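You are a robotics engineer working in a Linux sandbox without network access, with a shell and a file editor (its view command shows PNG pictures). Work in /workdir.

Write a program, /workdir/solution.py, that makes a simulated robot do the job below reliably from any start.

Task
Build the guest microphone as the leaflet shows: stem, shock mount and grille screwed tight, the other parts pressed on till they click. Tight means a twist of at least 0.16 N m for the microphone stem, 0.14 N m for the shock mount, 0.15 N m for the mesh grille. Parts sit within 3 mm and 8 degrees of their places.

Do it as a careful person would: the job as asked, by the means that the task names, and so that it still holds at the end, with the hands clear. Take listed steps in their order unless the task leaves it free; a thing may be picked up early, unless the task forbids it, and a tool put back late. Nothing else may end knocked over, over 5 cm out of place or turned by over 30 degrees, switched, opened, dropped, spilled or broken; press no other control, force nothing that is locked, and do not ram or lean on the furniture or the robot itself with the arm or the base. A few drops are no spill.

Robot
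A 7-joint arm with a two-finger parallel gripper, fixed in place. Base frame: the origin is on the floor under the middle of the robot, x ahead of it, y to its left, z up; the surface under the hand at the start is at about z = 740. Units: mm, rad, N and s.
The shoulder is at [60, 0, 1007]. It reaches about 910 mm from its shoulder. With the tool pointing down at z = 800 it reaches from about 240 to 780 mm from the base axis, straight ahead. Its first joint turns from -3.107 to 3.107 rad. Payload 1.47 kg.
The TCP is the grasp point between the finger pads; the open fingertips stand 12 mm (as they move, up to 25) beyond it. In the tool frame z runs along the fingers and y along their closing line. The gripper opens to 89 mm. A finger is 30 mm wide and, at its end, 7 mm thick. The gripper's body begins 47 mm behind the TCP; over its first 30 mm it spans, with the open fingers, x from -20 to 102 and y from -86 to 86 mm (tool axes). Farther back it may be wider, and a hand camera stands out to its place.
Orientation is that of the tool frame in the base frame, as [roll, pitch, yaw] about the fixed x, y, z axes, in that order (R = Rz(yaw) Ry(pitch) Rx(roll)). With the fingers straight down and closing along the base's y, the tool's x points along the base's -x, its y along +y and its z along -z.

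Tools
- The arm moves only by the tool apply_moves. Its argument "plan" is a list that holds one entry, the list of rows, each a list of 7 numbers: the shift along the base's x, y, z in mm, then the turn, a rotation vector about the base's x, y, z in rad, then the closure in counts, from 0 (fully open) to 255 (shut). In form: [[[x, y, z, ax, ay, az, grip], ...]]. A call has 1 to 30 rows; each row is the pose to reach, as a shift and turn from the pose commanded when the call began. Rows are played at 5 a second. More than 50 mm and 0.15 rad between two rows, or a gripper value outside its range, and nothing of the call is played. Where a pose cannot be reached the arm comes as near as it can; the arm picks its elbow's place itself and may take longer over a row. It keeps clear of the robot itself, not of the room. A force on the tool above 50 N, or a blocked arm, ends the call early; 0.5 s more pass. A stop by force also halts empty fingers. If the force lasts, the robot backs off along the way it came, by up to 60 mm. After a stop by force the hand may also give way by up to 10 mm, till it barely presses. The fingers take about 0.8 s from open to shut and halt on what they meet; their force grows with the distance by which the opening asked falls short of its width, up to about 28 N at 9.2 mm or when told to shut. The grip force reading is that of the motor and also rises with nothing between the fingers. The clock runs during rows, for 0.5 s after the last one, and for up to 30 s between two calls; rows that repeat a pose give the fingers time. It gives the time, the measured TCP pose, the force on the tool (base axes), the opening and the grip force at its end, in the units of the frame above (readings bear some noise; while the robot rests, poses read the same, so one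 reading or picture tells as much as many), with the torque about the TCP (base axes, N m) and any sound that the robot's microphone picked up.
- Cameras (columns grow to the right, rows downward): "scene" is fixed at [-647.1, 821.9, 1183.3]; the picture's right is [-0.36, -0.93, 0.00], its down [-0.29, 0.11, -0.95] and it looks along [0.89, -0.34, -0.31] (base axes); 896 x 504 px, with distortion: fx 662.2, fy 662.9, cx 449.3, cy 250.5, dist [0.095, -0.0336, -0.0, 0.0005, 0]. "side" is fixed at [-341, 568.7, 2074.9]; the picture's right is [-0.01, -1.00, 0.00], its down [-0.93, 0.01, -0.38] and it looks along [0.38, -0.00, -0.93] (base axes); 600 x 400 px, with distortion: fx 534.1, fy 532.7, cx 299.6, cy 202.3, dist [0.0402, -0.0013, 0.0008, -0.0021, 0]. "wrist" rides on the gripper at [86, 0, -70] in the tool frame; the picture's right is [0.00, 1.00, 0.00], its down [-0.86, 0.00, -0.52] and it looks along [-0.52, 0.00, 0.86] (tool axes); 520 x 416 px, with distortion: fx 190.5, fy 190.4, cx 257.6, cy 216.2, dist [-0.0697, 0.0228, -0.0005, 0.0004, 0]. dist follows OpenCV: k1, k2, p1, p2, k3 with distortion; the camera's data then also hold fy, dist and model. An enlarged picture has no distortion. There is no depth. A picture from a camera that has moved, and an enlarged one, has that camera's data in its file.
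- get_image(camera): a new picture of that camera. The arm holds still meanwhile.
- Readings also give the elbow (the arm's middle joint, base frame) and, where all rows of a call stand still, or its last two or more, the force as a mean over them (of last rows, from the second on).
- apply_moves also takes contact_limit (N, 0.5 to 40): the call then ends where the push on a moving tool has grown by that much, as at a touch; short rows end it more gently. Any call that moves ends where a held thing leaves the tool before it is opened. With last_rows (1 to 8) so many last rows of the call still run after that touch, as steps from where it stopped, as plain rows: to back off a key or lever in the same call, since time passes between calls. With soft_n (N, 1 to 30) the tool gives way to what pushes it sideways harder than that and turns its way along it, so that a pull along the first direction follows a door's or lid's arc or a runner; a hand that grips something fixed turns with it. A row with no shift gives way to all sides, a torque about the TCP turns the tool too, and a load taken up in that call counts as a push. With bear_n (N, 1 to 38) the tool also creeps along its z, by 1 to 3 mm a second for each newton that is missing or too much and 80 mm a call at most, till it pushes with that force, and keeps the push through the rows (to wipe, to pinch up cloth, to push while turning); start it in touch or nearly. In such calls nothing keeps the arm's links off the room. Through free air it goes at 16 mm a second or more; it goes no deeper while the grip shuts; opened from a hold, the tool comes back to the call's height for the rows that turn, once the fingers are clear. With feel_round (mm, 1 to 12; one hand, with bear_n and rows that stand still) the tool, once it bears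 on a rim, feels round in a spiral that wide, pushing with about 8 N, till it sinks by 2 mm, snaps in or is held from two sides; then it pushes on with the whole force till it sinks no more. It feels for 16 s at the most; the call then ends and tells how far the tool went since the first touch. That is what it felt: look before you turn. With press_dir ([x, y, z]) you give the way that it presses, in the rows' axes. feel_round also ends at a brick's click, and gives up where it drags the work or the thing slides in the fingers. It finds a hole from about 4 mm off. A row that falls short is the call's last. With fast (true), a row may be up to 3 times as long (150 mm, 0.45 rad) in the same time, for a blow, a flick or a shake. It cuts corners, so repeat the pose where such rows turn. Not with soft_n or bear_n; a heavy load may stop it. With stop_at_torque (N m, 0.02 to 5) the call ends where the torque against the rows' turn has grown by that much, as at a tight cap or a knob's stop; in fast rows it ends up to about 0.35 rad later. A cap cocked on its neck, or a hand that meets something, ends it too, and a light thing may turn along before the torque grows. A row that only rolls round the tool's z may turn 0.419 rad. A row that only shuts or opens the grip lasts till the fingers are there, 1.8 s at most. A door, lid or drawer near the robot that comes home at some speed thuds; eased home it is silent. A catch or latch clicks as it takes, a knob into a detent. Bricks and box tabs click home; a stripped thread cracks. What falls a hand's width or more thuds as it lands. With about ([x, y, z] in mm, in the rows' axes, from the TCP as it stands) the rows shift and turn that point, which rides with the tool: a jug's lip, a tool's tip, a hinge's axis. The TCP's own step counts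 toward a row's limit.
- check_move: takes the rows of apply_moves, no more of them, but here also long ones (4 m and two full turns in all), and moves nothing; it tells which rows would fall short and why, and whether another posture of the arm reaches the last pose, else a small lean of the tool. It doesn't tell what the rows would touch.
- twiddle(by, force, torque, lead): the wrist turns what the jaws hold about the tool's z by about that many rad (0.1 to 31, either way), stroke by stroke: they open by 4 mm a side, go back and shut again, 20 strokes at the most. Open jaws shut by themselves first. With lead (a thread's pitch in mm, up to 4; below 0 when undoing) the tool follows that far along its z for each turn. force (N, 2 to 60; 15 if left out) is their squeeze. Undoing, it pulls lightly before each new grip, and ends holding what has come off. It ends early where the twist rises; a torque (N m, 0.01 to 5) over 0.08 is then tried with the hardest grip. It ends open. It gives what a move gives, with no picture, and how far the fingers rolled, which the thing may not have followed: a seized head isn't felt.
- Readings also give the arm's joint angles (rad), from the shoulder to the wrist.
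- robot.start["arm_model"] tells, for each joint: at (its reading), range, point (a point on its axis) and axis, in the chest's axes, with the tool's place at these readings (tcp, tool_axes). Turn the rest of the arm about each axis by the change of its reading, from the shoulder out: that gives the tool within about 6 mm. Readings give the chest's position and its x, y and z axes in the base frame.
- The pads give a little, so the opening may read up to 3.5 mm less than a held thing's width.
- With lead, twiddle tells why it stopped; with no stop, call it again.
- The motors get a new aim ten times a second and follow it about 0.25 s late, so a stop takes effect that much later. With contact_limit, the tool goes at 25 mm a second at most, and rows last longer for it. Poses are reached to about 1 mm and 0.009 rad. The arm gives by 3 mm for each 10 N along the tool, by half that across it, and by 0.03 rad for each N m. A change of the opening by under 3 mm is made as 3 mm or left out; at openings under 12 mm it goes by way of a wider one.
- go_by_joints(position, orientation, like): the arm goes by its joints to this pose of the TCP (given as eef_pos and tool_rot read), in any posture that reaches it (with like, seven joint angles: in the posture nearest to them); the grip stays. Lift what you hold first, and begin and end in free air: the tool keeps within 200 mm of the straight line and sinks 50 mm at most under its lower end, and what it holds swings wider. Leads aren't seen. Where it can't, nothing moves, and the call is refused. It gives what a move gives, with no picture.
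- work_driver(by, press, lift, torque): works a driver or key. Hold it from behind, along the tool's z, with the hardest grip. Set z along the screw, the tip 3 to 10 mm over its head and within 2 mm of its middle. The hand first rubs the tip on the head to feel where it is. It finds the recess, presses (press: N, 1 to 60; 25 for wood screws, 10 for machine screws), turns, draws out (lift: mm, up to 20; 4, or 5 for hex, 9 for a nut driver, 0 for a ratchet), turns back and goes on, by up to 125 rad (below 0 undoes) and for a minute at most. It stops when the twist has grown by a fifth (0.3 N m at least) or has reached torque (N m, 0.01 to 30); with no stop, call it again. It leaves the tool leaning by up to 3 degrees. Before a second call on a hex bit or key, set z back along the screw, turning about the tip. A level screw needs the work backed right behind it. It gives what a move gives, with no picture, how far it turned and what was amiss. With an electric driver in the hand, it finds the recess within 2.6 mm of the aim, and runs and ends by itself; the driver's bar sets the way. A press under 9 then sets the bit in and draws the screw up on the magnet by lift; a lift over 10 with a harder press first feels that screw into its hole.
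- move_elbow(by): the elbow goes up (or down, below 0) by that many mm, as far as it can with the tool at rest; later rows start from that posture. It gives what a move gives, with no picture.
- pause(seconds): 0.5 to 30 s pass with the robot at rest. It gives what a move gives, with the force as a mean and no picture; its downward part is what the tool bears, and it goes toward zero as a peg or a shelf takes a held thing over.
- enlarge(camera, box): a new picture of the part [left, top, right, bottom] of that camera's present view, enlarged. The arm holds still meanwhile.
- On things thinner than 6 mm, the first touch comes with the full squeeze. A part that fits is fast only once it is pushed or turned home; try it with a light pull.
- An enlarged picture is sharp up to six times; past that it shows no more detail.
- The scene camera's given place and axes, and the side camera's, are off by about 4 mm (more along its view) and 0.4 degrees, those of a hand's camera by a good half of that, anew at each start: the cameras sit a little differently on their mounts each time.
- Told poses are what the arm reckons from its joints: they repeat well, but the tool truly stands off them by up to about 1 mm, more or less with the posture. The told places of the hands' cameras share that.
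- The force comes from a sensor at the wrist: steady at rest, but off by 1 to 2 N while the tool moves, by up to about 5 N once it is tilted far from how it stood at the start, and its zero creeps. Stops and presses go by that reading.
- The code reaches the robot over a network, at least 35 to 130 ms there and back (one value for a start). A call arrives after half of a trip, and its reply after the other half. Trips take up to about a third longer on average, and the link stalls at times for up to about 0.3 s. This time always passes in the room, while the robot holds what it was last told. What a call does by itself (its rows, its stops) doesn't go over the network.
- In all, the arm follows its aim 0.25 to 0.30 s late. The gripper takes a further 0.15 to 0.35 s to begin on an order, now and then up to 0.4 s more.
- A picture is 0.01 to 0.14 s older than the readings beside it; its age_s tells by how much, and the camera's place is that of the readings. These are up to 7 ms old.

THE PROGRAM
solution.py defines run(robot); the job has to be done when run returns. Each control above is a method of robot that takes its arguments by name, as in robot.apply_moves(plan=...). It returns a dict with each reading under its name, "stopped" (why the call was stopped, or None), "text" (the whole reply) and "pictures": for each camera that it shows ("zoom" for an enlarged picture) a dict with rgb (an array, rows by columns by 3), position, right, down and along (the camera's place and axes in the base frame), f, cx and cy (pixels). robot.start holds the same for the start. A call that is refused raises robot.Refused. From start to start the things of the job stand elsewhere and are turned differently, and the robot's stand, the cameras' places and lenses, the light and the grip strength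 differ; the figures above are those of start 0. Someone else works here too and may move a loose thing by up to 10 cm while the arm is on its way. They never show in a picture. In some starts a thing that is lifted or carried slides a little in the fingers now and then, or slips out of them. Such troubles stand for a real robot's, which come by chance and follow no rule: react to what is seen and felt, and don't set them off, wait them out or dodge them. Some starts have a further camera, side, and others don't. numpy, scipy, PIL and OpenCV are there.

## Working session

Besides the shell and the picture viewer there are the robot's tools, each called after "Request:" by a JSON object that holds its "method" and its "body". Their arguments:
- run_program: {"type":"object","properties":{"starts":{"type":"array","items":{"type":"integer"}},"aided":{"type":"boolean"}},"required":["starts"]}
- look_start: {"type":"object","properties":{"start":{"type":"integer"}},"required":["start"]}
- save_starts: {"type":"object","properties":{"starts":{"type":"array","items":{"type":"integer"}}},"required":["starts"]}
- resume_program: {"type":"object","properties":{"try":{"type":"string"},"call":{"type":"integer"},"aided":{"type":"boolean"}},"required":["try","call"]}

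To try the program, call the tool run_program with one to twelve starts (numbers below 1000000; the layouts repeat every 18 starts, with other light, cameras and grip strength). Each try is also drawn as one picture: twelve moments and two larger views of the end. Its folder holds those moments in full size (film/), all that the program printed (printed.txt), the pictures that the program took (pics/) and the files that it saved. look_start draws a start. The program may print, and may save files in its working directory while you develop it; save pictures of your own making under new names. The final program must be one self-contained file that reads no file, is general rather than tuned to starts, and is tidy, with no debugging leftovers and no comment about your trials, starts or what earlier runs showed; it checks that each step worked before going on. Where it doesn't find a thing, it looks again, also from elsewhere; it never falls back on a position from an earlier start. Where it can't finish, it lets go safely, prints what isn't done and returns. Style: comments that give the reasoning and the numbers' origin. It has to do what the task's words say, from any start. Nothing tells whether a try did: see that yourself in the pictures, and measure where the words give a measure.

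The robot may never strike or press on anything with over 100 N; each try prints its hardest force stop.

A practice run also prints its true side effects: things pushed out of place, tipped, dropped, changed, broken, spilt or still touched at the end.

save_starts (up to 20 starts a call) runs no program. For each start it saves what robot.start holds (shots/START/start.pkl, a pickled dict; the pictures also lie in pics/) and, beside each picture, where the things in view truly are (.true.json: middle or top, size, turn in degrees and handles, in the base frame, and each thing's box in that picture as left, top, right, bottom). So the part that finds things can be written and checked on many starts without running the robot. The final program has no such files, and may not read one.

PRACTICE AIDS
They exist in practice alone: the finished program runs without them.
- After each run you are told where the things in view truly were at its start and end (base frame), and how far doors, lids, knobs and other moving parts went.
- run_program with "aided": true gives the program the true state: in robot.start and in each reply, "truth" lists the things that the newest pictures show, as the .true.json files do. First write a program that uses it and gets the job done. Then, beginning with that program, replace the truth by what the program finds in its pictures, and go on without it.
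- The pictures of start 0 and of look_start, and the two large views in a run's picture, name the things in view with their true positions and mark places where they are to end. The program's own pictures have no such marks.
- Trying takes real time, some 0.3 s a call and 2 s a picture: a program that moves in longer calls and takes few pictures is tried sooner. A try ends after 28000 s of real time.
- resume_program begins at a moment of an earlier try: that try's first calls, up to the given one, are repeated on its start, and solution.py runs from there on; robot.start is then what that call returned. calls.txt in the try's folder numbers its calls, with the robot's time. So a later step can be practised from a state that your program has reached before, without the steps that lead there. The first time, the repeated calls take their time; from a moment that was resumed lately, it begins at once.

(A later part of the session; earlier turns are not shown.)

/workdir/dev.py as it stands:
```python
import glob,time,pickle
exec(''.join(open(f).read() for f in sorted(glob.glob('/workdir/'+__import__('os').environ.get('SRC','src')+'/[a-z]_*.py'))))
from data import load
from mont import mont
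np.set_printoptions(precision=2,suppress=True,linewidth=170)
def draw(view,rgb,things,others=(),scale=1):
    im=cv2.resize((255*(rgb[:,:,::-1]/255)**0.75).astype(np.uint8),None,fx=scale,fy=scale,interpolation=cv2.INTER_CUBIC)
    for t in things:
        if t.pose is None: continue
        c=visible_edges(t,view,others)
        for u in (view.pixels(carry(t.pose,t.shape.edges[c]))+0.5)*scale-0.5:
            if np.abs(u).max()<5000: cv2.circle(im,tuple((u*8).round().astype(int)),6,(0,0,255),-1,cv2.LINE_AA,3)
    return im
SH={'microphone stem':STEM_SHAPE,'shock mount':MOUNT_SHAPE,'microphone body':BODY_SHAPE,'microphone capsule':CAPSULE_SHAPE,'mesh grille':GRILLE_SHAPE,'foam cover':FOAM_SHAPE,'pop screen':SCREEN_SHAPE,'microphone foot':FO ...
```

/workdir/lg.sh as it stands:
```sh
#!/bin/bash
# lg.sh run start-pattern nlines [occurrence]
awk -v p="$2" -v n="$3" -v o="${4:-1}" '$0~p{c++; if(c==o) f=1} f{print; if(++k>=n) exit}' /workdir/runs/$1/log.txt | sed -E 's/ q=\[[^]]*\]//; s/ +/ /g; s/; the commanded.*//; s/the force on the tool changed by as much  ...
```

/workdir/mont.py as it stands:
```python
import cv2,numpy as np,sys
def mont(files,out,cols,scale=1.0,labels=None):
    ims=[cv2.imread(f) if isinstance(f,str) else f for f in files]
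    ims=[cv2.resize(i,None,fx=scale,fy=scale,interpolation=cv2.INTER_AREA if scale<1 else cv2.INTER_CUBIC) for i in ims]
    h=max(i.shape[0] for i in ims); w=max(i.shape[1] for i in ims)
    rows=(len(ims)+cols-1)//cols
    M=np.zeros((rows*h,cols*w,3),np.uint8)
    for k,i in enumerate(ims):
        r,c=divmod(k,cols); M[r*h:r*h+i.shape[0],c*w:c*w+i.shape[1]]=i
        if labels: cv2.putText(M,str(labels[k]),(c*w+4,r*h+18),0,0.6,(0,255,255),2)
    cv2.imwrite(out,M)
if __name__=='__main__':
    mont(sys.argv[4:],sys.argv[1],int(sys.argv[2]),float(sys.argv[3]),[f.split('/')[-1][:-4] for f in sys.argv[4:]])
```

```bash
cd /workdir; cat > t15.py <<'E'
import re,glob,numpy as np
for f in sorted(glob.glob('runs/0[123]*/log.txt')):
    slant=None;first=False
    for l in open(f):
        m=re.search(r'approach slant=(\S+) lean=(\S+)',l)
        if m: slant=m.groups(); first=True
        m=re.search(r'hold (\w+) H0=(\S+) H1=(\S+) pic (\d+) moved \[([^]]*)\] (.*?) c=.*true tilt=(\S+).*tool err \[([^]]*)\]',l)
        if m:
            mv=np.array(m.group(5).split(),float); er=np.array(m.group(8).split(),float)
            if np.linalg.norm(mv[:3])>3.5 or np.linalg.norm(er)>4.5:
                print(f[5:-8],m.group(6)[-8:],slant,'first' if first else '',m.group(1),m.group(2),m.group(3),'pic',m.group(4),'mv',mv.round(1),'err',er,'tt',m.group(7))
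            first=False
E
python t15.py | tail -50; cat t12.py
```

```text
024_start3 am cover ('0', '0') first True 0.28 0.50 pic 362 mv [ -9.8   0.2  11.4  -0.  -14.9  -0. ] err [-2.1 -1.  13.7] tt 0
024_start3 am cover ('0', '0')  True 0.42 0.46 pic 365 mv [-0.2  0.  -0.1 -0.  -0.  -0. ] err [-2.3 -1.  13.6] tt 0
024_start3 am cover ('0', '0')  True 0.41 0.52 pic 370 mv [ 0.5 -0.2  0.4  0.   0.   0. ] err [-2.3  0.1 13.9] tt 16
024_start3 am cover ('0', '0')  True 0.40 0.50 pic 374 mv [ 0.2  0.2  0.1 -0.   0.  -0. ] err [-2.9 -0.6 14.2] tt 15
024_start3 am cover ('90', '23') first True 0.28 0.54 pic 437 mv [ 6.2  0.1  3.  -0.  20.2 -0. ] err [ 3.   0.  -8.7] tt 2
024_start3 am cover ('90', '23')  True 0.49 0.52 pic 440 mv [ 0.  0.  0. -0. -0. -0.] err [ 3.   0.1 -8.6] tt 2
024_start3 am cover ('90', '23')  True 0.40 0.42 pic 445 mv [ 0.2  0.2  0.2 -0.  -0.  -0. ] err [ 3.4  0.7 -9.5] tt 22
024_start3 am cover ('90', '23')  True 0.48 0.52 pic 449 mv [ 0.3  0.2  0.3 -0.  -0.  -0. ] err [ 3.5  0.7 -8.7] tt 20
024_start3 am cover ('0', '25') first True 0.33 0.40 pic 603 mv [-2.8  0.1 -2.4 -0.  -0.  -0. ] err [-1.6  0.3  3.3] tt 26
024_start7 am cover ('0', '1') first True 0.29 0.48 pic 469 mv [ -2.5  -0.   -1.3   0.  -13.4   0. ] err [ 4.7 -0.7  0.8] tt 1
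024_start7 am cover ('0', '1')  True 0.49 0.52 pic 472 mv [-0.  -0.  -0.1  0.   0.   0. ] err [ 4.6 -0.7  0.8] tt 1
024_start7 am cover ('0', '1')  True 0.41 0.41 pic 481 mv [ 0.4  0.1  0.4 -0.   0.  -0. ] err [4.7 0.2 0.2] tt 14
028_start37 one body ('65', '25') first True 0.25 0.73 pic 220 mv [11.8  0.  25.4 -0.  13.1 -0. ] err [ 2.2 -1.3  9.5] tt 1
028_start37 one body ('65', '25')  True 0.73 0.74 pic 227 mv [-0.3  0.2 -0.3  0.   0.2  0.1] err [ 3.2 -0.7  9.4] tt 11
028_start37 one body ('65', '25')  True 0.71 0.72 pic 231 mv [0.3 0.1 0.3 0.  0.2 0. ] err [ 3.  -1.5  9.5] tt 12
028_start37 one body ('65', '25')  True 0.69 0.73 pic 242 mv [-1.6 -0.1 -1.5 -0.  -0.  -0. ] err [ 0.5 -0.3  7.6] tt 6
028_start37 am cover ('0', '11') first True 0.51 0.53 pic 467 mv [-1.2  0.  -1.   0.  -0.   0. ] err [-3.8  0.4  4.2] tt 13
028_start44 am cover ('0', '1') first True 0.03 0.46 pic 361 mv [11.9 -0.1  8.8 -0.   3.7 -0. ] err [ 11.3  -0.9 -29.6] tt 0
028_start44 am cover ('0', '1')  False 0.10 0.27 pic 366 mv [0. 0. 0. 0. 0. 0.] err [ 223.6  116.4 -280.6] tt 0
028_start44 am cover ('0', '1')  False 0.13 0.27 pic 368 mv [0. 0. 0. 0. 0. 0.] err [ 223.6  116.4 -280.6] tt 0
028_start48 am cover ('0', '0') first True 0.38 0.68 pic 377 mv [-1.1 -0.3  8.9  0.  -0.5 -0. ] err [ 0.8 -0.6  3.1] tt 0
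029_start50 h grille ('0', '0') first True 0.47 0.64 pic 313 mv [ 1.2  0.4 10.5  0.  -0.5 -0. ] err [ 2.2  0.7 -1.2] tt 0
029_start52 ck mount ('0', '1') first True 0.44 0.82 pic 133 mv [ 0.4 -0.1  7.6  0.1 -0.6 -0. ] err [ 0.2  0.1 -0.5] tt 1
030_start51 p screen ('0', '0') first True 0.60 0.62 pic 510 mv [4.  0.3 1.9 0.  0.  0. ] err [ 3.3  0.2 -7.5] tt 1
030_start51 p screen ('0', '0')  True 0.66 0.66 pic 514 mv [-0.1  0.1 -0.1  0.   0.   0. ] err [ 2.9  0.4 -7.1] tt 1
030_start51 p screen ('0', '0')  True 0.55 0.53 pic 547 mv [-1.7  1.  -0.8 -0.3  0.  -0. ] err [ 2.9  0.2 -7.9] tt 0
030_start51 p screen ('0', '0')  True 0.62 0.68 pic 551 mv [-0.   0.7  0.2 -0.2 -0.2  0. ] err [ 2.5  0.8 -7.4] tt 0
030_start51 p screen ('0', '0')  True 0.39 0.67 pic 584 mv [-7.1 -0.4  6.   0.1 -1.3 -0. ] err [ 1.  -0.  -1.4] tt 1
030_start53 one body ('65', '25') first True 0.38 0.72 pic 213 mv [ 1.5 -0.6  6.2  0.   0.1  0.1] err [-1.9 -0.4  0.6] tt 1
from dev import *
import sys
_fe=fit_edges; sups=[]
def fit_edges(*a,**k):
    r=_fe(*a,**k); sups.append(r[0]); return r
import dev; dev.fit_edges=fit_edges
class A: 
    def take_hold(s,p,h): s.hold=h; p.pose=s.tool@h
parts={p.name:p for p in make_parts()}
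def load_hold(f):
    d=pickle.load(open(f,'rb')); a=A(); a.tool=d['tool']; a.opening=d['opening']; a.held=parts[d['name']]; a.take_hold(a.held,d['hold'])
    vs=[]
    for jpg,frame,focal,mid in d['views']:
        rgb=cv2.imdecode(jpg,1)
        v=View(dict(rgb=rgb,f=focal,cx=mid[0],cy=mid[1],position=frame[:3,3],right=frame[:3,0],down=frame[:3,1],along=frame[:3,2])); v.rgb=rgb
        v.logs=blanked(v,v.logs,[carry(a.tool,p) for p in gripper_pieces(a.opening)]); vs.append(v)
    return d,a,vs
if __name__=='__main__':
  for f in sorted(glob.glob('runs/0*/o/*_hold.pkl')):
    d,a,vs=load_hold(f)
    if len(sys.argv)>1 and sys.argv[1] not in d['name']: continue
    e=Eyes.__new__(Eyes); e.arm=a; del sups[:]; p=a.held; tr=d['truth']
    e0=(p.centre-tr['centre'])@a.tool[:3,:3]
    r=e.check_hold(vs)
    print(f[5:-9].replace('start','').replace('/o/',' '),d['name'][-7:],int(r),f'{sups[0]:.2f} {np.nanmax(sups[1:]):.2f}',(step_between(d['hold'],a.hold)*[1,1,1,57,57,57])[[0,1,2,4]].round(1),e0.round(1),((p.centre-tr['centre'])@a.tool[:3,:3]).round(1),f"{np.degrees(tilt_of(p.pose)):.0f}/{tr['tilt']}")
```

```bash
cd /workdir; python mont.py v1.jpg 2 1 runs/030_start51/o/0510_hold.jpg runs/030_start51/o/0511_hold.jpg runs/030_start51/o/0514_hold.jpg runs/030_start51/o/0515_hold.jpg && echo ok
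```

```text
ok
```

View /workdir/v1.jpg

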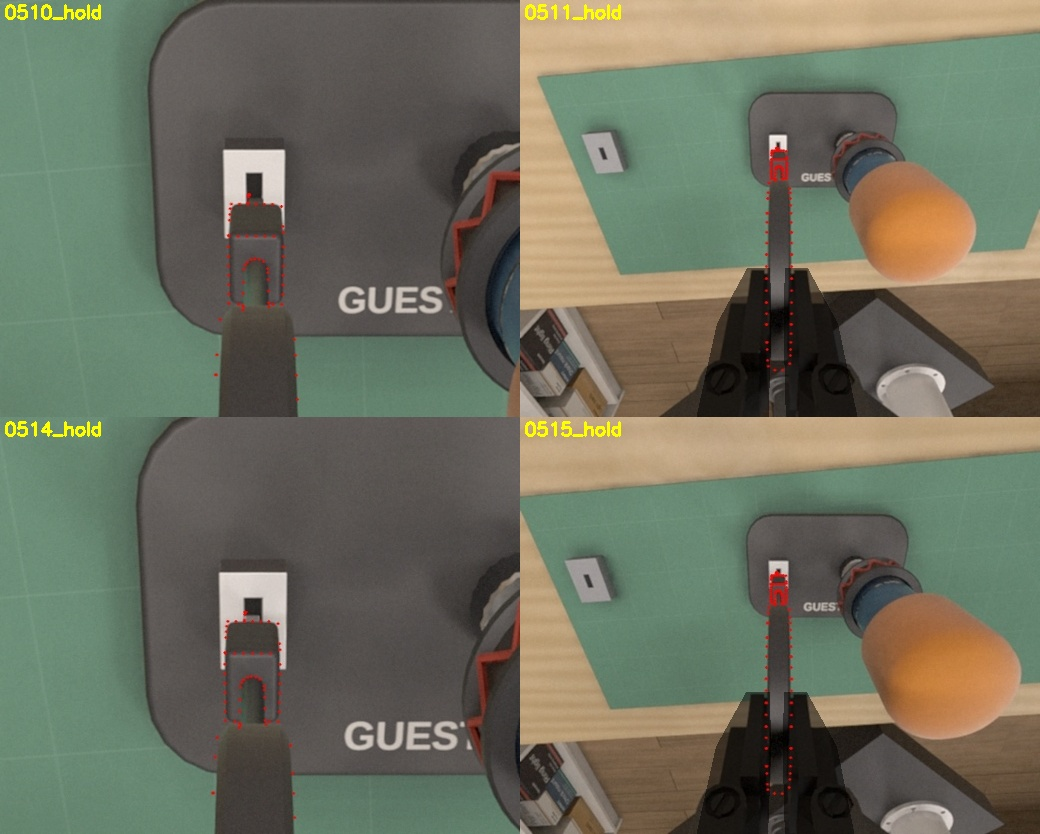

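```bash
cd /workdir; W=170 ./lg.sh 030_start51 "^advance shock" 176 | awk 'NR<30 || NR>66' | cut -c1-175
```

```text
advance shock mount cpu=39
inspect shock mount cpu=39
 #144 t=244.7 n=12 [-156.63 60.26 15.26 0 0 -0.15 140.39] -> [134.5, 496.9, 879.0] w=40.3 F=[0.2, 0.4, 0.1] Mz=0.0 
 #147 t=246.9 n=7 [-34.63 -130.62 -0.77 0 0 0.52 140.39] -> [100.9, 365.6, 877.1] w=40.3 F=[0.3, 0.4, -0.3] Mz=0.01 
 #150 t=248.0 n=1 [0] {'by': 80} -> [100.9, 366.1, 877.2] w=40.3 F=[0.3, 0.5, -0.4] Mz=0.0 
 #151 t=253.0 n=22 [-13.94 61.26 -2.63 0 0 -2.39 140.39] -> [86.9, 426.9, 875.0] w=40.3 F=[0.4, -0.2, 0.2] Mz=-0.01 
 #152 t=255.1 n=8 [-5.54 19.57 -3.73 0 0 -0.75 140.39] -> [81.4, 446.9, 871.4] w=40.3 F=[0.3, 0.0, -0.1] Mz=0.0 
 inspect True 1.33 shock mount c=[61.4 446.7 767.9] tilt=0.8 err=[0.4 -0.3 -0.1] true tilt=0
pick shock mount cpu=41
approach shock mount cpu=41
 #154 t=257.8 n=1 [0 0 0 0 0 0 42.98] -> [81.4, 446.9, 871.4] w=74.5 F=[0.3, -0.1, -0.1] Mz=0.01 
 #156 t=259.1 n=3 [-21.12 0.16 -22.31 0 -0.01 -0.08 42.98] -> [59.9, 446.9, 848.6] w=74.5 F=[0.1, 0.4, 0.0] Mz=0.0 
 approach slant=0 lean=1 hold=[0 0 33.23]
 check True 0.74 pic 157 shock mount c=[61.7 446.9 768 ] tilt=0.6 err=[0.7 -0.1 0 ] true tilt=0
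 #158 t=260.4 n=3 [1.03 0.29 -9.34 0 0.01 0 42.98] -> [61.4, 447.0, 839.5] w=74.5 F=[0.2, 0.3, 0.0] Mz=0.01 
 #159 t=263.1 n=3 [0.09 -0.01 -54.24 0 0 0 42.98] {'contact_limit': 3.5} -> [60.9, 447.6, 785.3] w=74.5 F=[0.0, -0.1, -0.3] Mz=-0.01 
 #160 t=264.3 n=3 [0.65 -0.63 -6.04 0 0 0 42.98] {'contact_limit': 3.5} -> [62.3, 447.2, 779.3] w=74.5 F=[0.2, 0.2, 0.2] Mz=0.0 
 #161 t=266.0 n=1 [0 0 0 0 0 0 255.] -> [62.3, 447.2, 779.5] w=57.1 F=[0.1, 0.3, 0.2] Mz=-0.01 
 #162 t=267.4 n=4 [0 0 6 0 0 0 255.] {'contact_limit': 6} -> [62.2, 446.4, 785.0] w=57.1 F=[0.2, -0.3, -0.4] Mz=-0.01 
 #163 t=269.3 n=2 [0.1 0.8 34.5 0 0 0 255 ] {'contact_limit': 8} -> [61.9, 447.8, 820.1] w=57.1 F=[0.1, 0.3, -0.8] Mz=0.01 
insert shock mount cpu=41
 #165 t=270.6 n=1 [0] {'by': 80} -> [61.9, 447.7, 819.7] w=57.1 F=[0.3, -0.1, -0.4] Mz=0.01 
 #166 t=273.6 n=11 [230.36 -11.69 92.77 0.01 0.01 -0.71 255 ] -> [292.7, 435.8, 912.9] w=57.1 F=[0.2, -0.1, -0.6] Mz=0.01 
 hold True H0=0.80 H1=0.80 pic 167 moved [-0.02 -0.21 0.15 0.04 -0.43 0 ] shock mount c=[292.4 436.3 901.3] tilt=0.3 err=[1.4 -0.7 0.3] true tilt=1 tool err [1.5 -0.6 -0.
 check True 0.63 pic 169 foot c=[271.4 457.8 763 ] tilt=0.0 err=[-1.6 1.8 0 ] true tilt=0 yaw=-45.1/-45.0
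 check True 0.77 pic 167 foot c=[271.3 457.7 763 ] tilt=0.0 err=[-1.7 1.7 0 ] true tilt=0 yaw=-45.1/-45.0
 check True 0.53 pic 167 stem c=[292.2 437.2 799 ] tilt=0.0 err=[0.2 1.2 0 ] true tilt=0
 #170 t=275.6 n=3 [-0.32 0.91 -33.28 0 0 0.01 255 ] -> [292.2, 437.3, 879.4] w=57.1 F=[-0.1, 0.1, -0.6] Mz=0.01 
 hold True H0=0.76 H1=0.78 pic 171 moved [0.08 -0.16 0.19 0.04 -0.26 0 ] shock mount c=[292.2 437.8 867.6] tilt=0.5 err=[1.2 -0.2 -0.4] true tilt=1 tool err [1 -0.7 0.4]
 #206 t=351.6 n=1 [0 0 0 0 0 0.2 60.17] -> [296.3, 433.4, 857.4] w=67.5 F=[0.2, 0.1, 0.0] Mz=-0.01 
 #207 t=352.7 n=3 [-0.2 -0.1 0.2 0 0 0 60.17] -> [296.2, 433.3, 857.4] w=67.5 F=[0.0, 0.1, -0.1] Mz=-0.01 
 #208 t=354.4 n=1 [0 0 0 0 0 0 255.] -> [295.7, 433.7, 858.0] w=57.1 F=[-1.9, 2.1, 1.5] Mz=-0.02 
 #209 t=359.9 n=29 [0 0 -0.58 0 0 -2.9 255 ] {'stop_at_torque': 0.08} -> [295.6, 434.0, 857.7] w=57.1 F=[-0.7, 1.4, 0.0] Mz=-0.09 stopped in row 16: the torque grew by th
 #210 t=360.7 n=1 [0 0 -0.01 0 0 -0.04 255 ] -> [295.6, 434.1, 857.7] w=57.1 F=[-0.1, 0.8, -0.2] Mz=0.11 
 #211 t=361.5 n=1 [0 0 -0.01 0 0 -0.04 255 ] -> [295.6, 434.1, 857.7] w=57.1 F=[0.0, 0.0, -0.2] Mz=0.13 
 #212 t=362.2 n=1 [0 0 -0.01 0 0 -0.04 255 ] -> [295.6, 434.1, 857.7] w=57.1 F=[0.0, -0.1, 0.3] Mz=0.16 
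 #213 t=363.0 n=1 [0 0 -0.01 0 0 -0.04 255 ] -> [295.6, 434.1, 857.6] w=57.1 F=[0.3, -0.2, 0.1] Mz=0.18 
 #214 t=363.8 n=1 [0 0 -0.01 0 0 -0.04 255 ] -> [295.6, 434.1, 857.6] w=57.1 F=[0.3, 0.1, 0.0] Mz=0.19 
 #215 t=365.0 n=1 [0 0 0 0 0 0 60.17] -> [295.6, 434.1, 857.6] w=67.5 F=[0.1, 0.1, -0.1] Mz=-0.02 
 #216 t=366.3 n=4 [0.16 0.19 70 0 0 0 60.17] -> [295.8, 434.0, 927.4] w=67.5 F=[0.1, -0.2, -0.2] Mz=-0.01 
 check False 0.26 pic 217 shock mount c=[292.4 437.2 846 ] tilt=0.0 err=[-3.6 3.2 0 ] true tilt=0
SETBACK in advance: it is not to be seen on its place
back_off cpu=43
 #218 t=367.6 n=1 [0 0 0 0 0 0 27.22] -> [295.7, 434.1, 927.6] w=79.5 F=[0.1, 0.0, -0.1] Mz=-0.01 
 #219 t=370.0 n=3 [0.17 0.07 45 0 0 0 27.22] {'contact_limit': 10} -> [295.9, 434.2, 972.4] w=79.5 F=[0.2, 0.0, -0.5] Mz=-0.01 
advance shock mount cpu=43
inspect shock mount cpu=43
 #221 t=371.9 n=6 [3.05 42.07 -11.66 0.35 -0.28 0.16 27.22] -> [298.7, 475.9, 960.9] w=79.5 F=[0.2, 0.3, -0.4] Mz=-0.01 
 #224 t=375.2 n=12 [74.08 -77.12 -5.17 -0.21 0.42 -1.03 27.22] -> [373.0, 399.1, 955.7] w=79.5 F=[0.1, -0.1, -0.1] Mz=-0.01 
 #227 t=377.6 n=8 [-83.72 -107.84 -37.39 0.43 -0.14 -0.51 27.22] -> [289.6, 290.7, 917.8] w=79.5 F=[0.3, -0.1, 0.0] Mz=0.01 
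 on_seat True [0.45 0.26 0.47 0.3 0.3 0.29 0.27 0.26 0.17 0.18 0.17 0.21]
 inspect True 1.33 shock mount c=[296.4 434 846.8] tilt=8.9 err=[0.4 0 0.8] true tilt=0
pick shock mount cpu=44
approach shock mount cpu=44
 #229 t=379.9 n=1 [0 0 0 0 0 0 42.98] -> [289.6, 291.0, 917.9] w=73.6 F=[0.2, -0.1, -0.1] Mz=0.01 
 #231 t=381.4 n=1 [0] {'by': 80} -> [289.1, 291.1, 918.4] w=73.6 F=[0.1, 0.0, 0.1] Mz=-0.01 
 #232 t=384.3 n=12 [-4.54 147.02 8.62 -0.58 -0.06 0.92 42.98] -> [285.1, 438.7, 927.2] w=73.6 F=[-0.4, 0.3, -0.1] Mz=-0.01 
 approach slant=0 lean=9 hold=[0 0 33.23]
 check True 0.48 pic 233 shock mount c=[296.6 434.5 846.7] tilt=8.8 err=[0.6 0.5 0.7] true tilt=0
 #234 t=385.6 n=3 [1.18 -0.54 -10.11 0 0 0.01 42.98] -> [286.3, 438.2, 917.2] w=73.6 F=[-0.6, 0.1, -0.2] Mz=0.0 
 #235 t=388.3 n=3 [7.78 -2.78 -53.47 0 -0.01 0 42.98] {'contact_limit': 3.5} -> [294.0, 434.7, 863.7] w=73.6 F=[-0.2, 0.0, 0.1] Mz=0.01 
 #236 t=389.5 n=3 [0.95 0.42 -5.9 -0.01 0 0 42.98] {'contact_limit': 3.5} -> [295.0, 435.6, 857.5] w=73.6 F=[-0.1, -0.2, -0.1] Mz=0.01 
 #237 t=391.2 n=1 [0 0 0 0 0 0 255.] -> [294.2, 435.4, 857.8] w=59.9 F=[-2.5, 0.2, 0.4] Mz=-0.07 
 #238 t=392.9 n=5 [-0.83 0.32 5.93 0 0 0 255 ] {'contact_limit': 6} -> [294.2, 435.4, 857.8] w=59.9 F=[-0.8, -1.1, 0.0] Mz=-0.01 stopped in row 5: TOUCH
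SETBACK in pick: it is caught on something
SETBACK in advance: it is caught on something
back_off cpu=45
 #239 t=394.3 n=4 [-0.83 0.33 5.93 0 0 0 255 ] {'contact_limit': 6} -> [294.2, 435.4, 857.8] w=59.9 F=[-0.5, -1.6, 0.0] Mz=0.02 stopped in row 4: TOUCH
 #240 t=395.4 n=1 [0 0 0 0 0 0 48.99] -> [294.5, 436.4, 858.0] w=71.7 F=[-0.3, 0.3, -0.2] Mz=0.0 
 #241 t=397.8 n=3 [-6.71 2.25 44.44 0 0 0 48.99] {'contact_limit': 10} -> [287.4, 438.3, 902.7] w=71.7 F=[-0.3, 0.2, -0.3] Mz=0.0 
advance shock mount cpu=45
inspect shock mount cpu=45
 #243 t=399.8 n=6 [8.65 15.99 46.97 0.08 0.14 -0.45 48.99] -> [296.7, 454.8, 949.2] w=71.7 F=[0.1, -0.1, 0.0] Mz=0.0 
 #246 t=402.0 n=7 [49.72 -94.02 7.16 0 0 -0.53 48.99] -> [346.2, 360.1, 956.1] w=71.7 F=[-0.3, 0.1, -0.1] Mz=0.01 
 #249 t=405.0 n=11 [-100.45 0.72 0.53 -0.01 -0.01 1.05 48.99] -> [245.7, 361.0, 956.5] w=71.7 F=[-0.1, 0.2, -0.2] Mz=0.0 
 on_seat True [0.21 0.48 0.39 0.73 0.73 0.3 0.25 0.26 0.22 0.16 0.19 0.14]
 inspect True 1.33 shock mount c=[296.6 434.3 846.2] tilt=0.8 err=[0.6 0.3 0.2] true tilt=0
pick shock mount cpu=46
approach shock mount cpu=46
 #251 t=407.7 n=1 [0 0 0 0 0 0 42.98] -> [245.9, 361.1, 956.6] w=74.5 F=[-0.1, 0.1, -0.2] Mz=-0.01 
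 #253 t=409.2 n=4 [51.17 74.25 -25.18 -0.01 0.01 0.08 42.98] -> [296.9, 435.4, 931.2] w=74.5 F=[-0.1, 0.1, 0.1] Mz=0.01 
 approach slant=0 lean=1 hold=[0 0 37.23]
 check True 0.72 pic 254 shock mount c=[296.3 434 846.3] tilt=0.8 err=[0.3 0 0.3] true tilt=0
 #255 t=410.5 n=3 [-0.36 -0.34 -9.67 0.01 -0.01 0 42.98] -> [297.0, 435.3, 921.9] w=74.5 F=[-0.3, 0.2, 0.0] Mz=0.0 
 #256 t=413.2 n=3 [-0.62 -0.98 -54.36 0 0 -0.01 42.98] {'contact_limit': 3.5} -> [296.2, 433.7, 867.8] w=74.5 F=[-0.1, 0.1, 0.0] Mz=0.0 
 #257 t=414.4 n=3 [0.16 0.53 -6.26 0 0 0 42.98] {'contact_limit': 3.5} -> [296.1, 434.0, 860.9] w=74.5 F=[-0.1, -0.1, 0.3] Mz=0.0 
 #258 t=416.4 n=1 [0 0 0 0 0 0 255.] -> [295.6, 434.3, 861.1] w=58.0 F=[-0.5, 0.1, 0.1] Mz=0.03 
 #259 t=417.7 n=5 [0.02 0.08 6 0 0 0 255 ] {'contact_limit': 6} -> [295.6, 434.3, 861.1] w=58.0 F=[-0.5, 0.1, -0.1] Mz=0.04 stopped in row 4: TOUCH
SETBACK in pick: it is caught on something
SETBACK in advance: it is caught on something
back_off cpu=47
 #260 t=419.0 n=5 [0.02 0.08 6 0 0 0 255 ] {'contact_limit': 6} -> [295.6, 434.3, 861.3] w=58.0 F=[-0.5, 0.0, 0.0] Mz=0.02 stopped in row 4: TOUCH
 #261 t=420.1 n=1 [0 0 0 0 0 0 54.44] -> [296.4, 435.0, 861.4] w=70.0 F=[-0.3, 0.0, -0.1] Mz=0.0 
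 #262 t=422.5 n=3 [0.26 0.46 45 0 0 0 54.44] {'contact_limit': 10} -> [295.8, 434.9, 906.2] w=70.0 F=[-0.3, 0.1, -0.2] Mz=-0.01 
advance shock mount cpu=47
survey cpu=47
 #264 t=425.2 n=10 [-214.5 69.4 153.8 0.2 -0.08 -0.89 54.44] -> [81.1, 504.9, 1060.4] w=70.0 F=[0.0, 0.1, -0.5] Mz=-0.01 
 #268 t=427.2 n=6 [120.53 -120.69 -0.4 0 0 0 54.44] -> [202.4, 383.7, 1059.7] w=70.0 F=[-0.7, 0.4, 0.2] Mz=-0.02 
 #272 t=429.7 n=7 [-0.77 0.51 0.3 0.36 -0.36 0 54.44] -> [201.7, 384.5, 1059.8] w=70.0 F=[0.3, 0.2, -0.1] Mz=-0.01 
 #276 t=431.9 n=7 [120.26 -120.37 0.2 -0.36 0.35 0 54.44] -> [321.9, 263.8, 1060.5] w=70.0 F=[-0.1, 0.4, -0.3] Mz=-0.01 
 spot 0.79 0.94 foot c=[277.8 453.9 763 ] tilt=0.0 err=[0.8 -1.1 0 ] true tilt=0 yaw=-49.1/-49.0
 spot 0.89 1.05 pop screen c=[110.6 632.3 856.7] tilt=0.4 err=[0.6 -0.7 -0.3] true tilt=0 yaw=-44.8/-45.0
 spot 1.15 1.13 foam cover c=[469.4 378.1 771.9] tilt=0.9 err=[0.4 -0.9 -3.1] true tilt=0
 spot 1.07 1.08 body c=[374.9 327.1 766.9] tilt=90.8 err=[2.9 -2.9 -0.1] true tilt=90
 spot 0.98 0.99 capsule c=[424.4 424.2 755.7] tilt=6.5 err=[-0.6 -0.8 -1.3] true tilt=0
 spot 1.09 0.72 shock mount c=[295.8 433.7 846.5] tilt=0.8 err=[-0.2 -0.3 0.5] true tilt=0
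 spot 0.99 0.98 mesh grille c=[320.3 171.3 770.7] tilt=0.4 err=[0.3 0.3 1.7] true tilt=0
 = foot c=[277.8 453.9 763 ] tilt=0.0 err=[0.8 -1.1 0 ] true tilt=0 yaw=-49.1/-49.0
 = leaflet c=[517.4 559.3 872.8] tilt=0.0
 = pop screen's holder c=[109.5 632.5 753.9] tilt=0.8
 = stem c=[296.2 432.7 799 ] tilt=0.0 err=[0.2 -1.3 0 ] true tilt=0
 = shock mount c=[295.8 433.7 846.5] tilt=0.8 err=[-0.2 -0.3 0.5] true tilt=0
 = body c=[374.9 327.1 766.9] tilt=90.8 err=[2.9 -2.9 -0.1] true tilt=90
 = capsule c=[424.4 424.2 755.7] tilt=6.5 err=[-0.6 -0.8 -1.3] true tilt=0
 = mesh grille c=[320.3 171.3 770.7] tilt=0.4 err=[0.3 0.3 1.7] true tilt=0
 = foam cover c=[469.4 378.1 771.9] tilt=0.9 err=[0.4 -0.9 -3.1] true tilt=0
 = pop screen c=[110.6 632.3 856.7] tilt=0.4 err=[0.6 -0.7 -0.3] true tilt=0 yaw=-44.8/-45.0
 correction [-0.21 -0.42 -1.83 -7.65 4.68 -1.39]
inspect shock mount cpu=64
 #280 t=451.6 n=9 [-61.76 149.49 -117.42 0.06 -0.31 0.77 54.44] -> [260.0, 413.8, 942.5] w=70.0 F=[-0.3, 0.4, -0.3] Mz=-0.03 
 #283 t=454.6 n=11 [32.38 -125.91 -23.36 0.26 0.38 -0.94 54.44] -> [292.3, 287.2, 918.8] w=70.0 F=[-0.2, 0.3, 0.1] Mz=-0.03 
 #286 t=456.6 n=6 [13.58 163.78 30.75 -0.37 0.26 0 54.44] -> [306.2, 451.6, 949.6] w=70.0 F=[-0.3, -0.3, -0.5] Mz=0.01 
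 on_seat True [0.04 0.32 0.73 0.73 0.73 0.32 0.18 0.21 0.26 0.23 0.22 0.2 ]
 inspect True 0.99 shock mount c=[296.5 434.1 846.5] tilt=0.8 err=[0.5 0.1 0.5] true tilt=0
screw shock mount cpu=66
 #288 t=458.6 n=1 [0 0 0 0 0 0 54.44] -> [306.4, 451.2, 949.7] w=70.0 F=[-0.5, -0.4, -0.3] Mz=0.02 
 #290 t=459.9 n=3 [-10.12 -17.25 -23.76 -0.01 0 0.13 54.44] -> [296.5, 434.2, 926.5] w=70.0 F=[-0.3, -0.1, 0.1] Mz=-0.01 
 check True 0.85 pic 291 shock mount c=[296.7 434.1 846.8] tilt=0.7 err=[0.7 0.1 0.8] true tilt=0
 #292 t=463.6 n=4 [0.01 -0.3 -70.56 0 0 0 54.44] {'contact_limit': 3.5} -> [295.9, 434.1, 855.6] w=70.0 F=[-0.3, 0.3, -0.1] Mz=0.01 
 #293 t=464.9 n=1 [0 0 0 0 0 0 60.17] -> [295.9, 434.1, 855.6] w=66.9 F=[-0.2, 0.3, -0.2] Mz=0.02 
 #294 t=466.9 n=7 [0 0 0 0 0 2.6 60.17] -> [296.2, 434.2, 855.8] w=66.9 F=[-0.5, 0.0, 0.0] Mz=0.01 
 #295 t=468.0 n=3 [-0.3 -0.1 5.18 0 0 0 60.17] -> [295.7, 434.0, 861.3] w=66.9 F=[-0.4, -0.2, -0.3] Mz=0.0 
 #296 t=469.7 n=1 [0 0 0 0 0 0 255.] -> [295.5, 434.0, 861.7] w=57.1 F=[-1.0, -0.9, 2.3] Mz=-0.02 
 #297 t=470.6 n=8 [0 0 -0.58 0 0 -2.9 255 ] {'stop_at_torque': 0.08} -> [295.5, 434.1, 861.7] w=57.1 F=[-0.9, 0.3, 0.2] Mz=-0.14 stopped in row 2: the torque grew by the 
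 #298 t=471.4 n=1 [0 0 -0.01 0 0 -0.04 255 ] -> [295.5, 434.1, 861.7] w=57.1 F=[-0.5, -0.2, -0.1] Mz=0.19 
 #299 t=472.1 n=1 [0 0 -0.01 0 0 -0.04 255 ] -> [295.5, 434.1, 861.7] w=57.1 F=[-0.2, -0.1, 0.0] Mz=0.21 
 #300 t=473.3 n=1 [0 0 0 0 0 0 60.17] -> [295.4, 434.1, 861.8] w=68.0 F=[-0.6, 0.1, 0.0] Mz=-0.02 
 #301 t=474.7 n=4 [-0.25 0.15 70 0 0 0 60.17] -> [295.2, 433.8, 931.7] w=68.0 F=[-0.8, 0.1, 0.1] Mz=-0.02 
 check True 0.76 pic 302 shock mount c=[296.3 433.4 846.9] tilt=0.1 err=[0.3 -0.6 0.9] true tilt=0
```

```bash
cd /workdir; W=175 ./lg.sh 030_start51 "^advance shock" 67 | awk 'NR>=30'; grep -n "foot c=" runs/030_start51/log.txt | sed -n '3,12p' | cut -c1-150
```

```text
 check True 0.78 pic 171 foot c=[272.4 457 763 ] tilt=0.0 err=[-0.6 1 0 ] true tilt=0 yaw=-45.1/-45.0
 check True 0.45 pic 171 stem c=[292.4 437.2 799 ] tilt=0.0 err=[0.4 1.2 0 ] true tilt=0
 #173 t=277.4 n=3 [0.12 -0.49 -8.58 -0.01 -0.01 0 255 ] -> [292.1, 437.1, 870.9] w=57.1 F=[0.2, 0.2, -0.6] Mz=0.0 
 #174 t=278.6 n=3 [0.22 -0.29 -0.08 0 0 -0.01 255 ] -> [292.1, 436.9, 870.6] w=57.1 F=[0.3, 0.3, -0.5] Mz=0.0 
 #175 t=280.3 n=12 [0.22 -0.09 -16.78 0 0 0 255 ] {'contact_limit': 3.5} -> [292.8, 435.7, 866.6] w=57.1 F=[0.7, -0.2, -0.7] Mz=-0.01 stopped in row 6: TOUCH
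 #176 t=297.7 n=3 [0 0 0 0 0 0 255.] {'bear_n': 8, 'feel_round': 4} -> [296.1, 433.4, 861.2] w=57.1 F=[4.1, 6.2, 4.5] Mz=-0.03 
 #177 t=299.1 n=10 [0 0 6 0 0 0 255.] {'contact_limit': 4.0} -> [296.1, 433.3, 861.2] w=57.1 F=[2.6, 2.5, -1.7] Mz=0.01 stopped in row 5: TOUCH
 inserted over_seat=3.4
screw shock mount cpu=43
 #178 t=300.3 n=1 [0 0 0 0 0 0 60.17] -> [296.1, 433.3, 861.2] w=67.5 F=[-0.2, 0.0, 0.0] Mz=0.0 
 #179 t=302.5 n=8 [0 0 0 0 0 2.9 60.17] -> [295.5, 433.1, 861.3] w=67.5 F=[0.3, 0.0, -0.2] Mz=0.01 
 #180 t=304.1 n=5 [0 0 0 0 0 1.91 60.17] -> [295.7, 433.4, 861.5] w=67.5 F=[0.1, -0.2, -0.5] Mz=0.0 
 #181 t=304.9 n=1 [0 0 0 0 0 0.2 60.17] -> [295.4, 433.6, 861.5] w=67.5 F=[-0.2, 0.2, -0.4] Mz=0.01 
 #182 t=306.0 n=3 [0.7 -0.3 -0.52 0 0 0 60.17] -> [296.9, 432.9, 860.6] w=67.5 F=[0.1, 0.0, -0.4] Mz=0.0 
 #183 t=307.9 n=1 [0 0 0 0 0 0 255.] -> [295.1, 433.7, 861.4] w=57.7 F=[-0.9, 2.5, -0.1] Mz=0.0 
 #184 t=310.1 n=8 [0 0 -0.58 0 0 -2.9 255 ] {'stop_at_torque': 0.08} -> [295.7, 434.7, 861.0] w=57.7 F=[-0.6, 5.4, -0.2] Mz=0.03 
 #185 t=312.2 n=7 [0 0 -0.54 0 0 -2.73 255 ] {'stop_at_torque': 0.08} -> [295.7, 433.5, 860.1] w=57.7 F=[-1.7, 3.0, -0.3] Mz=0.0 
 #186 t=312.9 n=1 [0 0 -0.02 0 0 -0.11 255 ] {'stop_at_torque': 0.08} -> [295.7, 433.4, 860.1] w=57.7 F=[-1.5, 2.9, 0.1] Mz=0.03 
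 #187 t=313.9 n=1 [0 0 0 0 0 0 60.17] -> [296.3, 432.2, 860.0] w=67.5 F=[-0.2, 0.4, 0.3] Mz=0.0 
 #188 t=316.1 n=8 [0 0 0 0 0 2.9 60.17] -> [296.3, 432.9, 859.5] w=67.5 F=[-0.1, 0.1, 0.0] Mz=-0.01 
 #189 t=318.1 n=7 [0 0 0 0 0 2.61 60.17] -> [296.8, 432.8, 860.6] w=67.5 F=[0.2, 0.1, 0.3] Mz=-0.01 
 #190 t=318.8 n=1 [0 0 0 0 0 0.23 60.17] -> [295.9, 433.1, 859.8] w=67.5 F=[-0.2, 0.1, -0.2] Mz=0.0 
 #191 t=320.0 n=3 [0.2 0.2 0.04 0 0 0 60.17] -> [297.3, 432.7, 859.9] w=67.5 F=[-0.2, -0.1, -0.1] Mz=0.0 
 #192 t=321.9 n=1 [0 0 0 0 0 0 255.] -> [295.5, 434.1, 861.0] w=57.7 F=[-1.9, 1.6, 2.1] Mz=-0.01 
 #193 t=324.1 n=8 [0 0 -0.58 0 0 -2.9 255 ] {'stop_at_torque': 0.08} -> [295.4, 434.4, 860.3] w=57.7 F=[-2.2, 2.2, 1.1] Mz=0.0 
 #194 t=326.4 n=7 [0 0 -0.54 0 0 -2.73 255 ] {'stop_at_torque': 0.08} -> [295.6, 433.9, 859.8] w=57.7 F=[-2.4, 2.9, 1.4] Mz=0.03 
 #195 t=328.1 n=1 [0 0 0 0 0 0 60.17] -> [295.6, 433.9, 859.8] w=67.5 F=[0.1, 0.1, -0.1] Mz=0.01 
 #196 t=330.4 n=8 [0 0 0 0 0 2.9 60.17] -> [296.6, 433.1, 859.1] w=67.5 F=[-0.3, -0.2, 0.0] Mz=0.0 
 #197 t=332.6 n=7 [0 0 0 0 0 2.5 60.17] -> [296.9, 433.1, 859.2] w=67.5 F=[-0.1, 0.4, 0.2] Mz=0.01 
 #198 t=333.3 n=1 [0 0 0 0 0 0.19 60.17] -> [296.3, 433.1, 859.2] w=67.5 F=[0.0, 0.1, -0.4] Mz=0.0 
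 #199 t=334.5 n=3 [-0.2 0.2 -0.48 0 0 0 60.17] -> [296.8, 432.9, 858.3] w=67.5 F=[-0.1, 0.3, -0.1] Mz=0.0 
 #200 t=336.4 n=1 [0 0 0 0 0 0 255.] -> [295.6, 434.0, 858.9] w=57.7 F=[-1.8, 2.1, 1.4] Mz=0.02 
 #201 t=338.6 n=8 [0 0 -0.58 0 0 -2.9 255 ] {'stop_at_torque': 0.08} -> [295.7, 434.0, 858.4] w=57.7 F=[-2.0, 2.8, 1.2] Mz=0.01 
 #202 t=345.2 n=28 [0 0 -0.54 0 0 -2.71 255 ] {'stop_at_torque': 0.08} -> [295.6, 433.7, 857.8] w=57.7 F=[-1.9, 2.6, 1.2] Mz=0.03 
 #203 t=346.5 n=1 [0 0 0 0 0 0 60.17] -> [296.3, 433.2, 857.3] w=67.5 F=[0.0, 0.1, -0.2] Mz=0.01 
 #204 t=348.7 n=8 [0 0 0 0 0 2.9 60.17] -> [295.9, 433.5, 857.0] w=67.5 F=[-0.4, 0.0, 0.1] Mz=0.0 
 #205 t=350.8 n=7 [0 0 0 0 0 2.5 60.17] -> [297.1, 433.7, 857.5] w=67.5 F=[-0.2, 0.6, 0.4] Mz=0.01 
 #206 t=351.6 n=1 [0 0 0 0 0 0.2 60.17] -> [296.3, 433.4, 857.4] w=67.5 F=[0.2, 0.1, 0.0] Mz=-0.01 
34:  = microphone foot c=[273.  455.9 763. ] tilt=0.0 err=[ 1.  -0.1  0. ] true tilt=0 yaw=-44.9/-45.0
94:  check True 0.75 pic 85 microphone foot c=[272.  456.6 763. ] tilt=0.0 err=[-0.   0.6  0. ] true tilt=0 yaw=-45.4/-45.0
95:  check True 0.61 pic 83 microphone foot c=[271.9 456.4 763. ] tilt=0.0 err=[-0.1  0.4  0. ] true tilt=0 yaw=-45.4/-45.0
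98:  check True 0.59 pic 87 microphone foot c=[272.1 456.5 763. ] tilt=0.0 err=[0.1 0.5 0. ] true tilt=0 yaw=-45.4/-45.0
178:  check True 0.63 pic 169 microphone foot c=[271.4 457.8 763. ] tilt=0.0 err=[-1.6  1.8  0. ] true tilt=0 yaw=-45.1/-45.0
179:  check True 0.77 pic 167 microphone foot c=[271.3 457.7 763. ] tilt=0.0 err=[-1.7  1.7  0. ] true tilt=0 yaw=-45.1/-45.0
183:  check True 0.78 pic 171 microphone foot c=[272.4 457.  763. ] tilt=0.0 err=[-0.6  1.   0. ] true tilt=0 yaw=-45.1/-45.0
291:  spot 0.79 0.94 microphone foot c=[277.8 453.9 763. ] tilt=0.0 err=[ 0.8 -1.1  0. ] true tilt=0 yaw=-49.1/-49.0
298:  = microphone foot c=[277.8 453.9 763. ] tilt=0.0 err=[ 0.8 -1.1  0. ] true tilt=0 yaw=-49.1/-49.0
352:  check True 0.77 pic 327 microphone foot c=[279.1 454.  763. ] tilt=0.0 err=[ 2.1 -1.   0. ] true tilt=0 yaw=-48.9/-49.0
```

```bash
cd /workdir; for f in runs/02[2-9]*/log.txt runs/03*/log.txt; do grep -B1 -A2 "feel_round" $f | sed -E 's/ q=\[[^]]*\]//; s/ +/ /g; s/n=.*-> //' | tr '\n' '|' | cut -c1-330 | sed "s#^#${f:5:11} #"; done | grep -v "^$" | head -30; echo; cat runs/02[89]*/log.txt runs/03*/log.txt | grep -c inserted; sed -n 176,178p runs/030_start51/calls.txt | cut -c1-400
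```

```text
023_start0/  #66 t=106.7 [203.8, 543.3, 798.5] w=30.0 F=[-0.3, 0.3, 0.7] Mz=0.09 stopped in row 4: the force on the tool changed by as much as was asked; the commanded pos| #67 t=109.8 [204.4, 542.6, 791.7] w=30.0 F=[-0.2, -0.1, 0.7] Mz=0.09 stopped in row 3: it sank and bears again, or is held from two sides; the commanded pose i| inserted
023_start11  #59 t=87.8 [475.3, 38.3, 797.5] w=30.0 F=[-0.3, -1.8, -1.6] Mz=-0.14 stopped in row 3: the force on the tool changed by as much as was asked; the commanded pos| #60 t=105.4 [474.0, 37.5, 789.9] w=30.0 F=[3.0, -2.1, 6.0] Mz=-0.18 | inserted over_seat=5.2|screw microphone stem cpu=24|--| #175 t=268.0 [464.8, 52.8, 867.1] w=57.6 F
023_start2/  #276 t=403.5 [257.5, 542.5, 966.1] w=22.7 F=[-0.3, -0.1, -0.3] Mz=0.01 stopped in row 4: the force on the tool changed by as much as was asked; the commanded pos| #277 t=421.1 [260.1, 538.9, 960.1] w=22.7 F=[-7.9, 2.3, 5.6] Mz=0.01 | inserted over_seat=2.8|press microphone capsule cpu=51|--| #358 t=534.6 [258.2, 537.6, 995.3] w
024_start0/  #270 t=422.8 [185.6, 544.2, 964.1] w=22.8 F=[0.2, 0.4, -0.3] Mz=0.0 stopped in row 5: the force on the tool changed by as much as was asked; the commanded pos| #271 t=440.5 [188.2, 542.0, 958.9] w=22.8 F=[-4.1, 6.5, 7.4] Mz=0.01 | #272 t=442.7 [188.3, 541.9, 958.9] w=22.8 F=[-4.0, 6.4, 7.5] Mz=0.01 | inserted over_seat=1.2|
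024_start11  #61 t=102.1 [476.8, 38.2, 798.5] w=30.0 F=[-0.3, -0.8, 1.0] Mz=-0.14 stopped in row 5: the force on the tool changed by as much as was asked; the commanded pos| #62 t=106.9 [475.1, 38.2, 791.5] w=30.0 F=[0.3, -0.7, 0.7] Mz=-0.12 stopped in row 3: it sank and bears again, or is held from two sides; the commanded pose i| #63 t=10
024_start2/  #64 t=110.5 [275.8, 539.4, 800.6] w=30.0 F=[-0.9, -1.7, -0.1] Mz=-0.23 stopped in row 4: the force on the tool changed by as much as was asked; the commanded pos| #65 t=128.5 [274.0, 539.6, 792.1] w=29.7 F=[-1.0, -1.8, 0.4] Mz=-0.23 stopped in row 3: it sank and bears again, or is held from two sides; the commanded pose i| #66 
024_start4/  #90 t=153.5 [457.9, 268.4, 797.1] w=29.7 F=[-0.2, 0.0, -1.1] Mz=0.04 stopped in row 6: the force on the tool changed by as much as was asked; the commanded pos| #91 t=171.2 [457.6, 268.1, 790.1] w=29.7 F=[4.0, -9.8, 9.4] Mz=0.09 | #92 t=173.4 [457.5, 268.3, 790.1] w=29.7 F=[4.1, -9.5, 9.2] Mz=0.07 | inserted over_seat=2.3|
024_start5/  #63 t=109.8 [306.2, 467.3, 813.7] w=15.6 F=[0.4, -0.9, -0.3] Mz=0.13 stopped in row 3: the force on the tool changed by as much as was asked; the commanded pos| #64 t=116.9 [308.3, 466.9, 806.5] w=16.1 F=[0.3, -0.7, 0.6] Mz=0.14 stopped in row 3: it sank and bears again, or is held from two sides; the commanded pose i| #65 t=11
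024_start7/  #63 t=114.8 [235.8, 546.6, 818.1] w=16.1 F=[1.2, 0.5, 1.9] Mz=-0.08 stopped in row 4: the force on the tool changed by as much as was asked; the commanded pos| #64 t=123.1 [232.2, 544.8, 812.0] w=16.1 F=[-0.7, 0.6, -0.2] Mz=-0.02 stopped in row 3: it sank and bears again, or is held from two sides; the commanded pose i| #65 t=1
024_start9/  #153 t=245.4 [289.3, 509.3, 865.4] w=57.7 F=[0.2, 0.5, 2.0] Mz=-0.06 stopped in row 4: the force on the tool changed by as much as was asked; the commanded pos| #154 t=250.7 [287.8, 508.5, 859.6] w=57.7 F=[0.2, 0.7, 2.4] Mz=-0.04 stopped in row 3: it sank and bears again, or is held from two sides; the commanded pose i| #155 t=
028_start37  #62 t=116.7 [304.9, 492.3, 799.6] w=29.6 F=[-0.4, -0.4, 0.1] Mz=-0.05 stopped in row 3: the force on the tool changed by as much as was asked; the commanded pos| #63 t=133.9 [304.2, 494.5, 792.0] w=29.6 F=[-1.4, 0.1, 0.6] Mz=-0.02 stopped in row 3: it sank and bears again, or is held from two sides; the commanded pose i| #64 t=
028_start44  #65 t=113.6 [274.4, 472.5, 798.9] w=29.6 F=[-0.3, 0.1, 1.1] Mz=0.08 stopped in row 5: the force on the tool changed by as much as was asked; the commanded pos| #66 t=118.6 [273.9, 471.5, 792.0] w=29.6 F=[-0.7, 0.8, 0.8] Mz=0.08 stopped in row 3: it sank and bears again, or is held from two sides; the commanded pose i| #67 t=120
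028_start45  #148 t=236.8 [286.5, 509.5, 864.8] w=57.7 F=[-0.2, -0.1, 0.2] Mz=-0.03 stopped in row 5: the force on the tool changed by as much as was asked; the commanded pos| #149 t=239.2 [285.6, 509.5, 859.3] w=57.7 F=[-0.6, -0.2, 0.3] Mz=-0.01 stopped in row 3: it sank and bears again, or is held from two sides; the commanded pose i| #15
028_start48  #220 t=354.9 [301.2, 498.8, 918.1] w=41.3 F=[-1.0, -0.4, -2.4] Mz=-0.14 stopped in row 12: the force on the tool changed by as much as was asked; the commanded po| #221 t=363.4 [299.3, 499.1, 905.1] w=41.3 F=[0.0, -0.4, 0.6] Mz=-0.12 stopped in row 3: it sank and bears again, or is held from two sides; the commanded pose i| #22
029_start50  #89 t=160.2 [424.8, 187.1, 803.3] w=29.5 F=[-0.1, -0.3, -1.8] Mz=-0.13 stopped in row 4: the force on the tool changed by as much as was asked; the commanded pos| #90 t=178.0 [424.9, 186.6, 795.0] w=29.5 F=[10.9, 3.9, 3.9] Mz=-0.31 | #91 t=179.7 [424.8, 186.5, 795.0] w=29.5 F=[0.0, -0.2, 0.1] Mz=-0.15 stopped in row 4: the forc
029_start54  #63 t=122.7 [204.0, 542.4, 800.5] w=30.0 F=[0.3, -0.1, -1.5] Mz=-0.03 stopped in row 6: the force on the tool changed by as much as was asked; the commanded pos| #64 t=140.6 [203.1, 541.5, 793.0] w=30.0 F=[1.5, 3.2, 4.9] Mz=-0.13 | #65 t=142.7 [203.1, 541.5, 793.0] w=30.0 F=[0.2, -0.2, -0.1] Mz=-0.04 stopped in row 6: the force
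030_start40  #90 t=154.2 [456.1, 267.9, 802.8] w=29.4 F=[0.0, -0.2, -0.1] Mz=0.01 stopped in row 6: the force on the tool changed by as much as was asked; the commanded pos| #91 t=158.9 [455.0, 266.2, 795.3] w=29.4 F=[0.6, -0.1, 0.4] Mz=0.0 stopped in row 3: it sank and bears again, or is held from two sides; the commanded pose i| #92 t=160
030_start41  #169 t=258.0 [326.8, 469.8, 870.8] w=57.5 F=[-0.5, -0.6, 0.9] Mz=-0.01 stopped in row 4: the force on the tool changed by as much as was asked; the commanded pos| #170 t=262.8 [329.5, 469.0, 864.6] w=57.5 F=[-0.2, -0.2, 0.4] Mz=-0.02 stopped in row 3: it sank and bears again, or is held from two sides; the commanded pose i| #17
030_start43  #116 t=198.2 [238.1, 546.6, 795.6] w=29.7 F=[0.2, -0.2, 0.1] Mz=-0.01 stopped in row 5: the force on the tool changed by as much as was asked; the commanded pos| #117 t=202.8 [239.2, 544.9, 789.0] w=29.7 F=[0.2, -0.4, 0.9] Mz=0.05 stopped in row 3: it sank and bears again, or is held from two sides; the commanded pose i| #118 t
030_start47  #63 t=115.5 [479.6, 40.8, 801.4] w=30.0 F=[-4.3, -3.0, 0.1] Mz=-0.73 stopped in row 6: the force on the tool changed by as much as was asked; the commanded pos| #64 t=123.2 [476.6, 40.8, 793.8] w=30.0 F=[-4.0, -3.1, 0.8] Mz=-0.69 stopped in row 3: it sank and bears again, or is held from two sides; the commanded pose i| #65 t=1
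030_start51  #91 t=143.4 [275.9, 426.2, 803.9] w=29.7 F=[0.5, 0.4, -2.1] Mz=-0.05 stopped in row 4: the force on the tool changed by as much as was asked; the commanded pos| #92 t=160.8 [276.3, 426.8, 796.7] w=29.7 F=[4.1, -4.3, 3.6] Mz=-0.06 | #93 t=162.6 [276.3, 426.8, 796.8] w=29.7 F=[0.7, -0.1, 0.0] Mz=0.01 stopped in row 6: the force o
030_start53  #64 t=114.3 [308.9, 500.6, 801.8] w=30.0 F=[-0.4, -0.4, -2.1] Mz=0.0 stopped in row 5: the force on the tool changed by as much as was asked; the commanded pos| #65 t=131.9 [308.3, 499.3, 793.6] w=29.6 F=[0.0, -1.9, 4.0] Mz=0.04 | #66 t=134.2 [308.2, 499.3, 793.8] w=29.6 F=[0.5, -0.5, -0.8] Mz=-0.01 stopped in row 8: the force 

125
176 297.7 s apply_moves
177 299.1 s apply_moves
178 300.3 s apply_moves
```

```bash
cd /workdir; cat > solution.py <<'E'
def run(robot):
    print(robot.start['eef_pos'], robot.start['force'])
    for f in (4,7,7):
        r=robot.apply_moves(plan=[[[0,0,0,0,0,0,255]]*7], bear_n=f, soft_n=1, press_dir=[0,0,-1])
        print(f, r['time_s'], r['eef_pos'], r['force'], r['stopped'])
E
```

```text
(no output)
```

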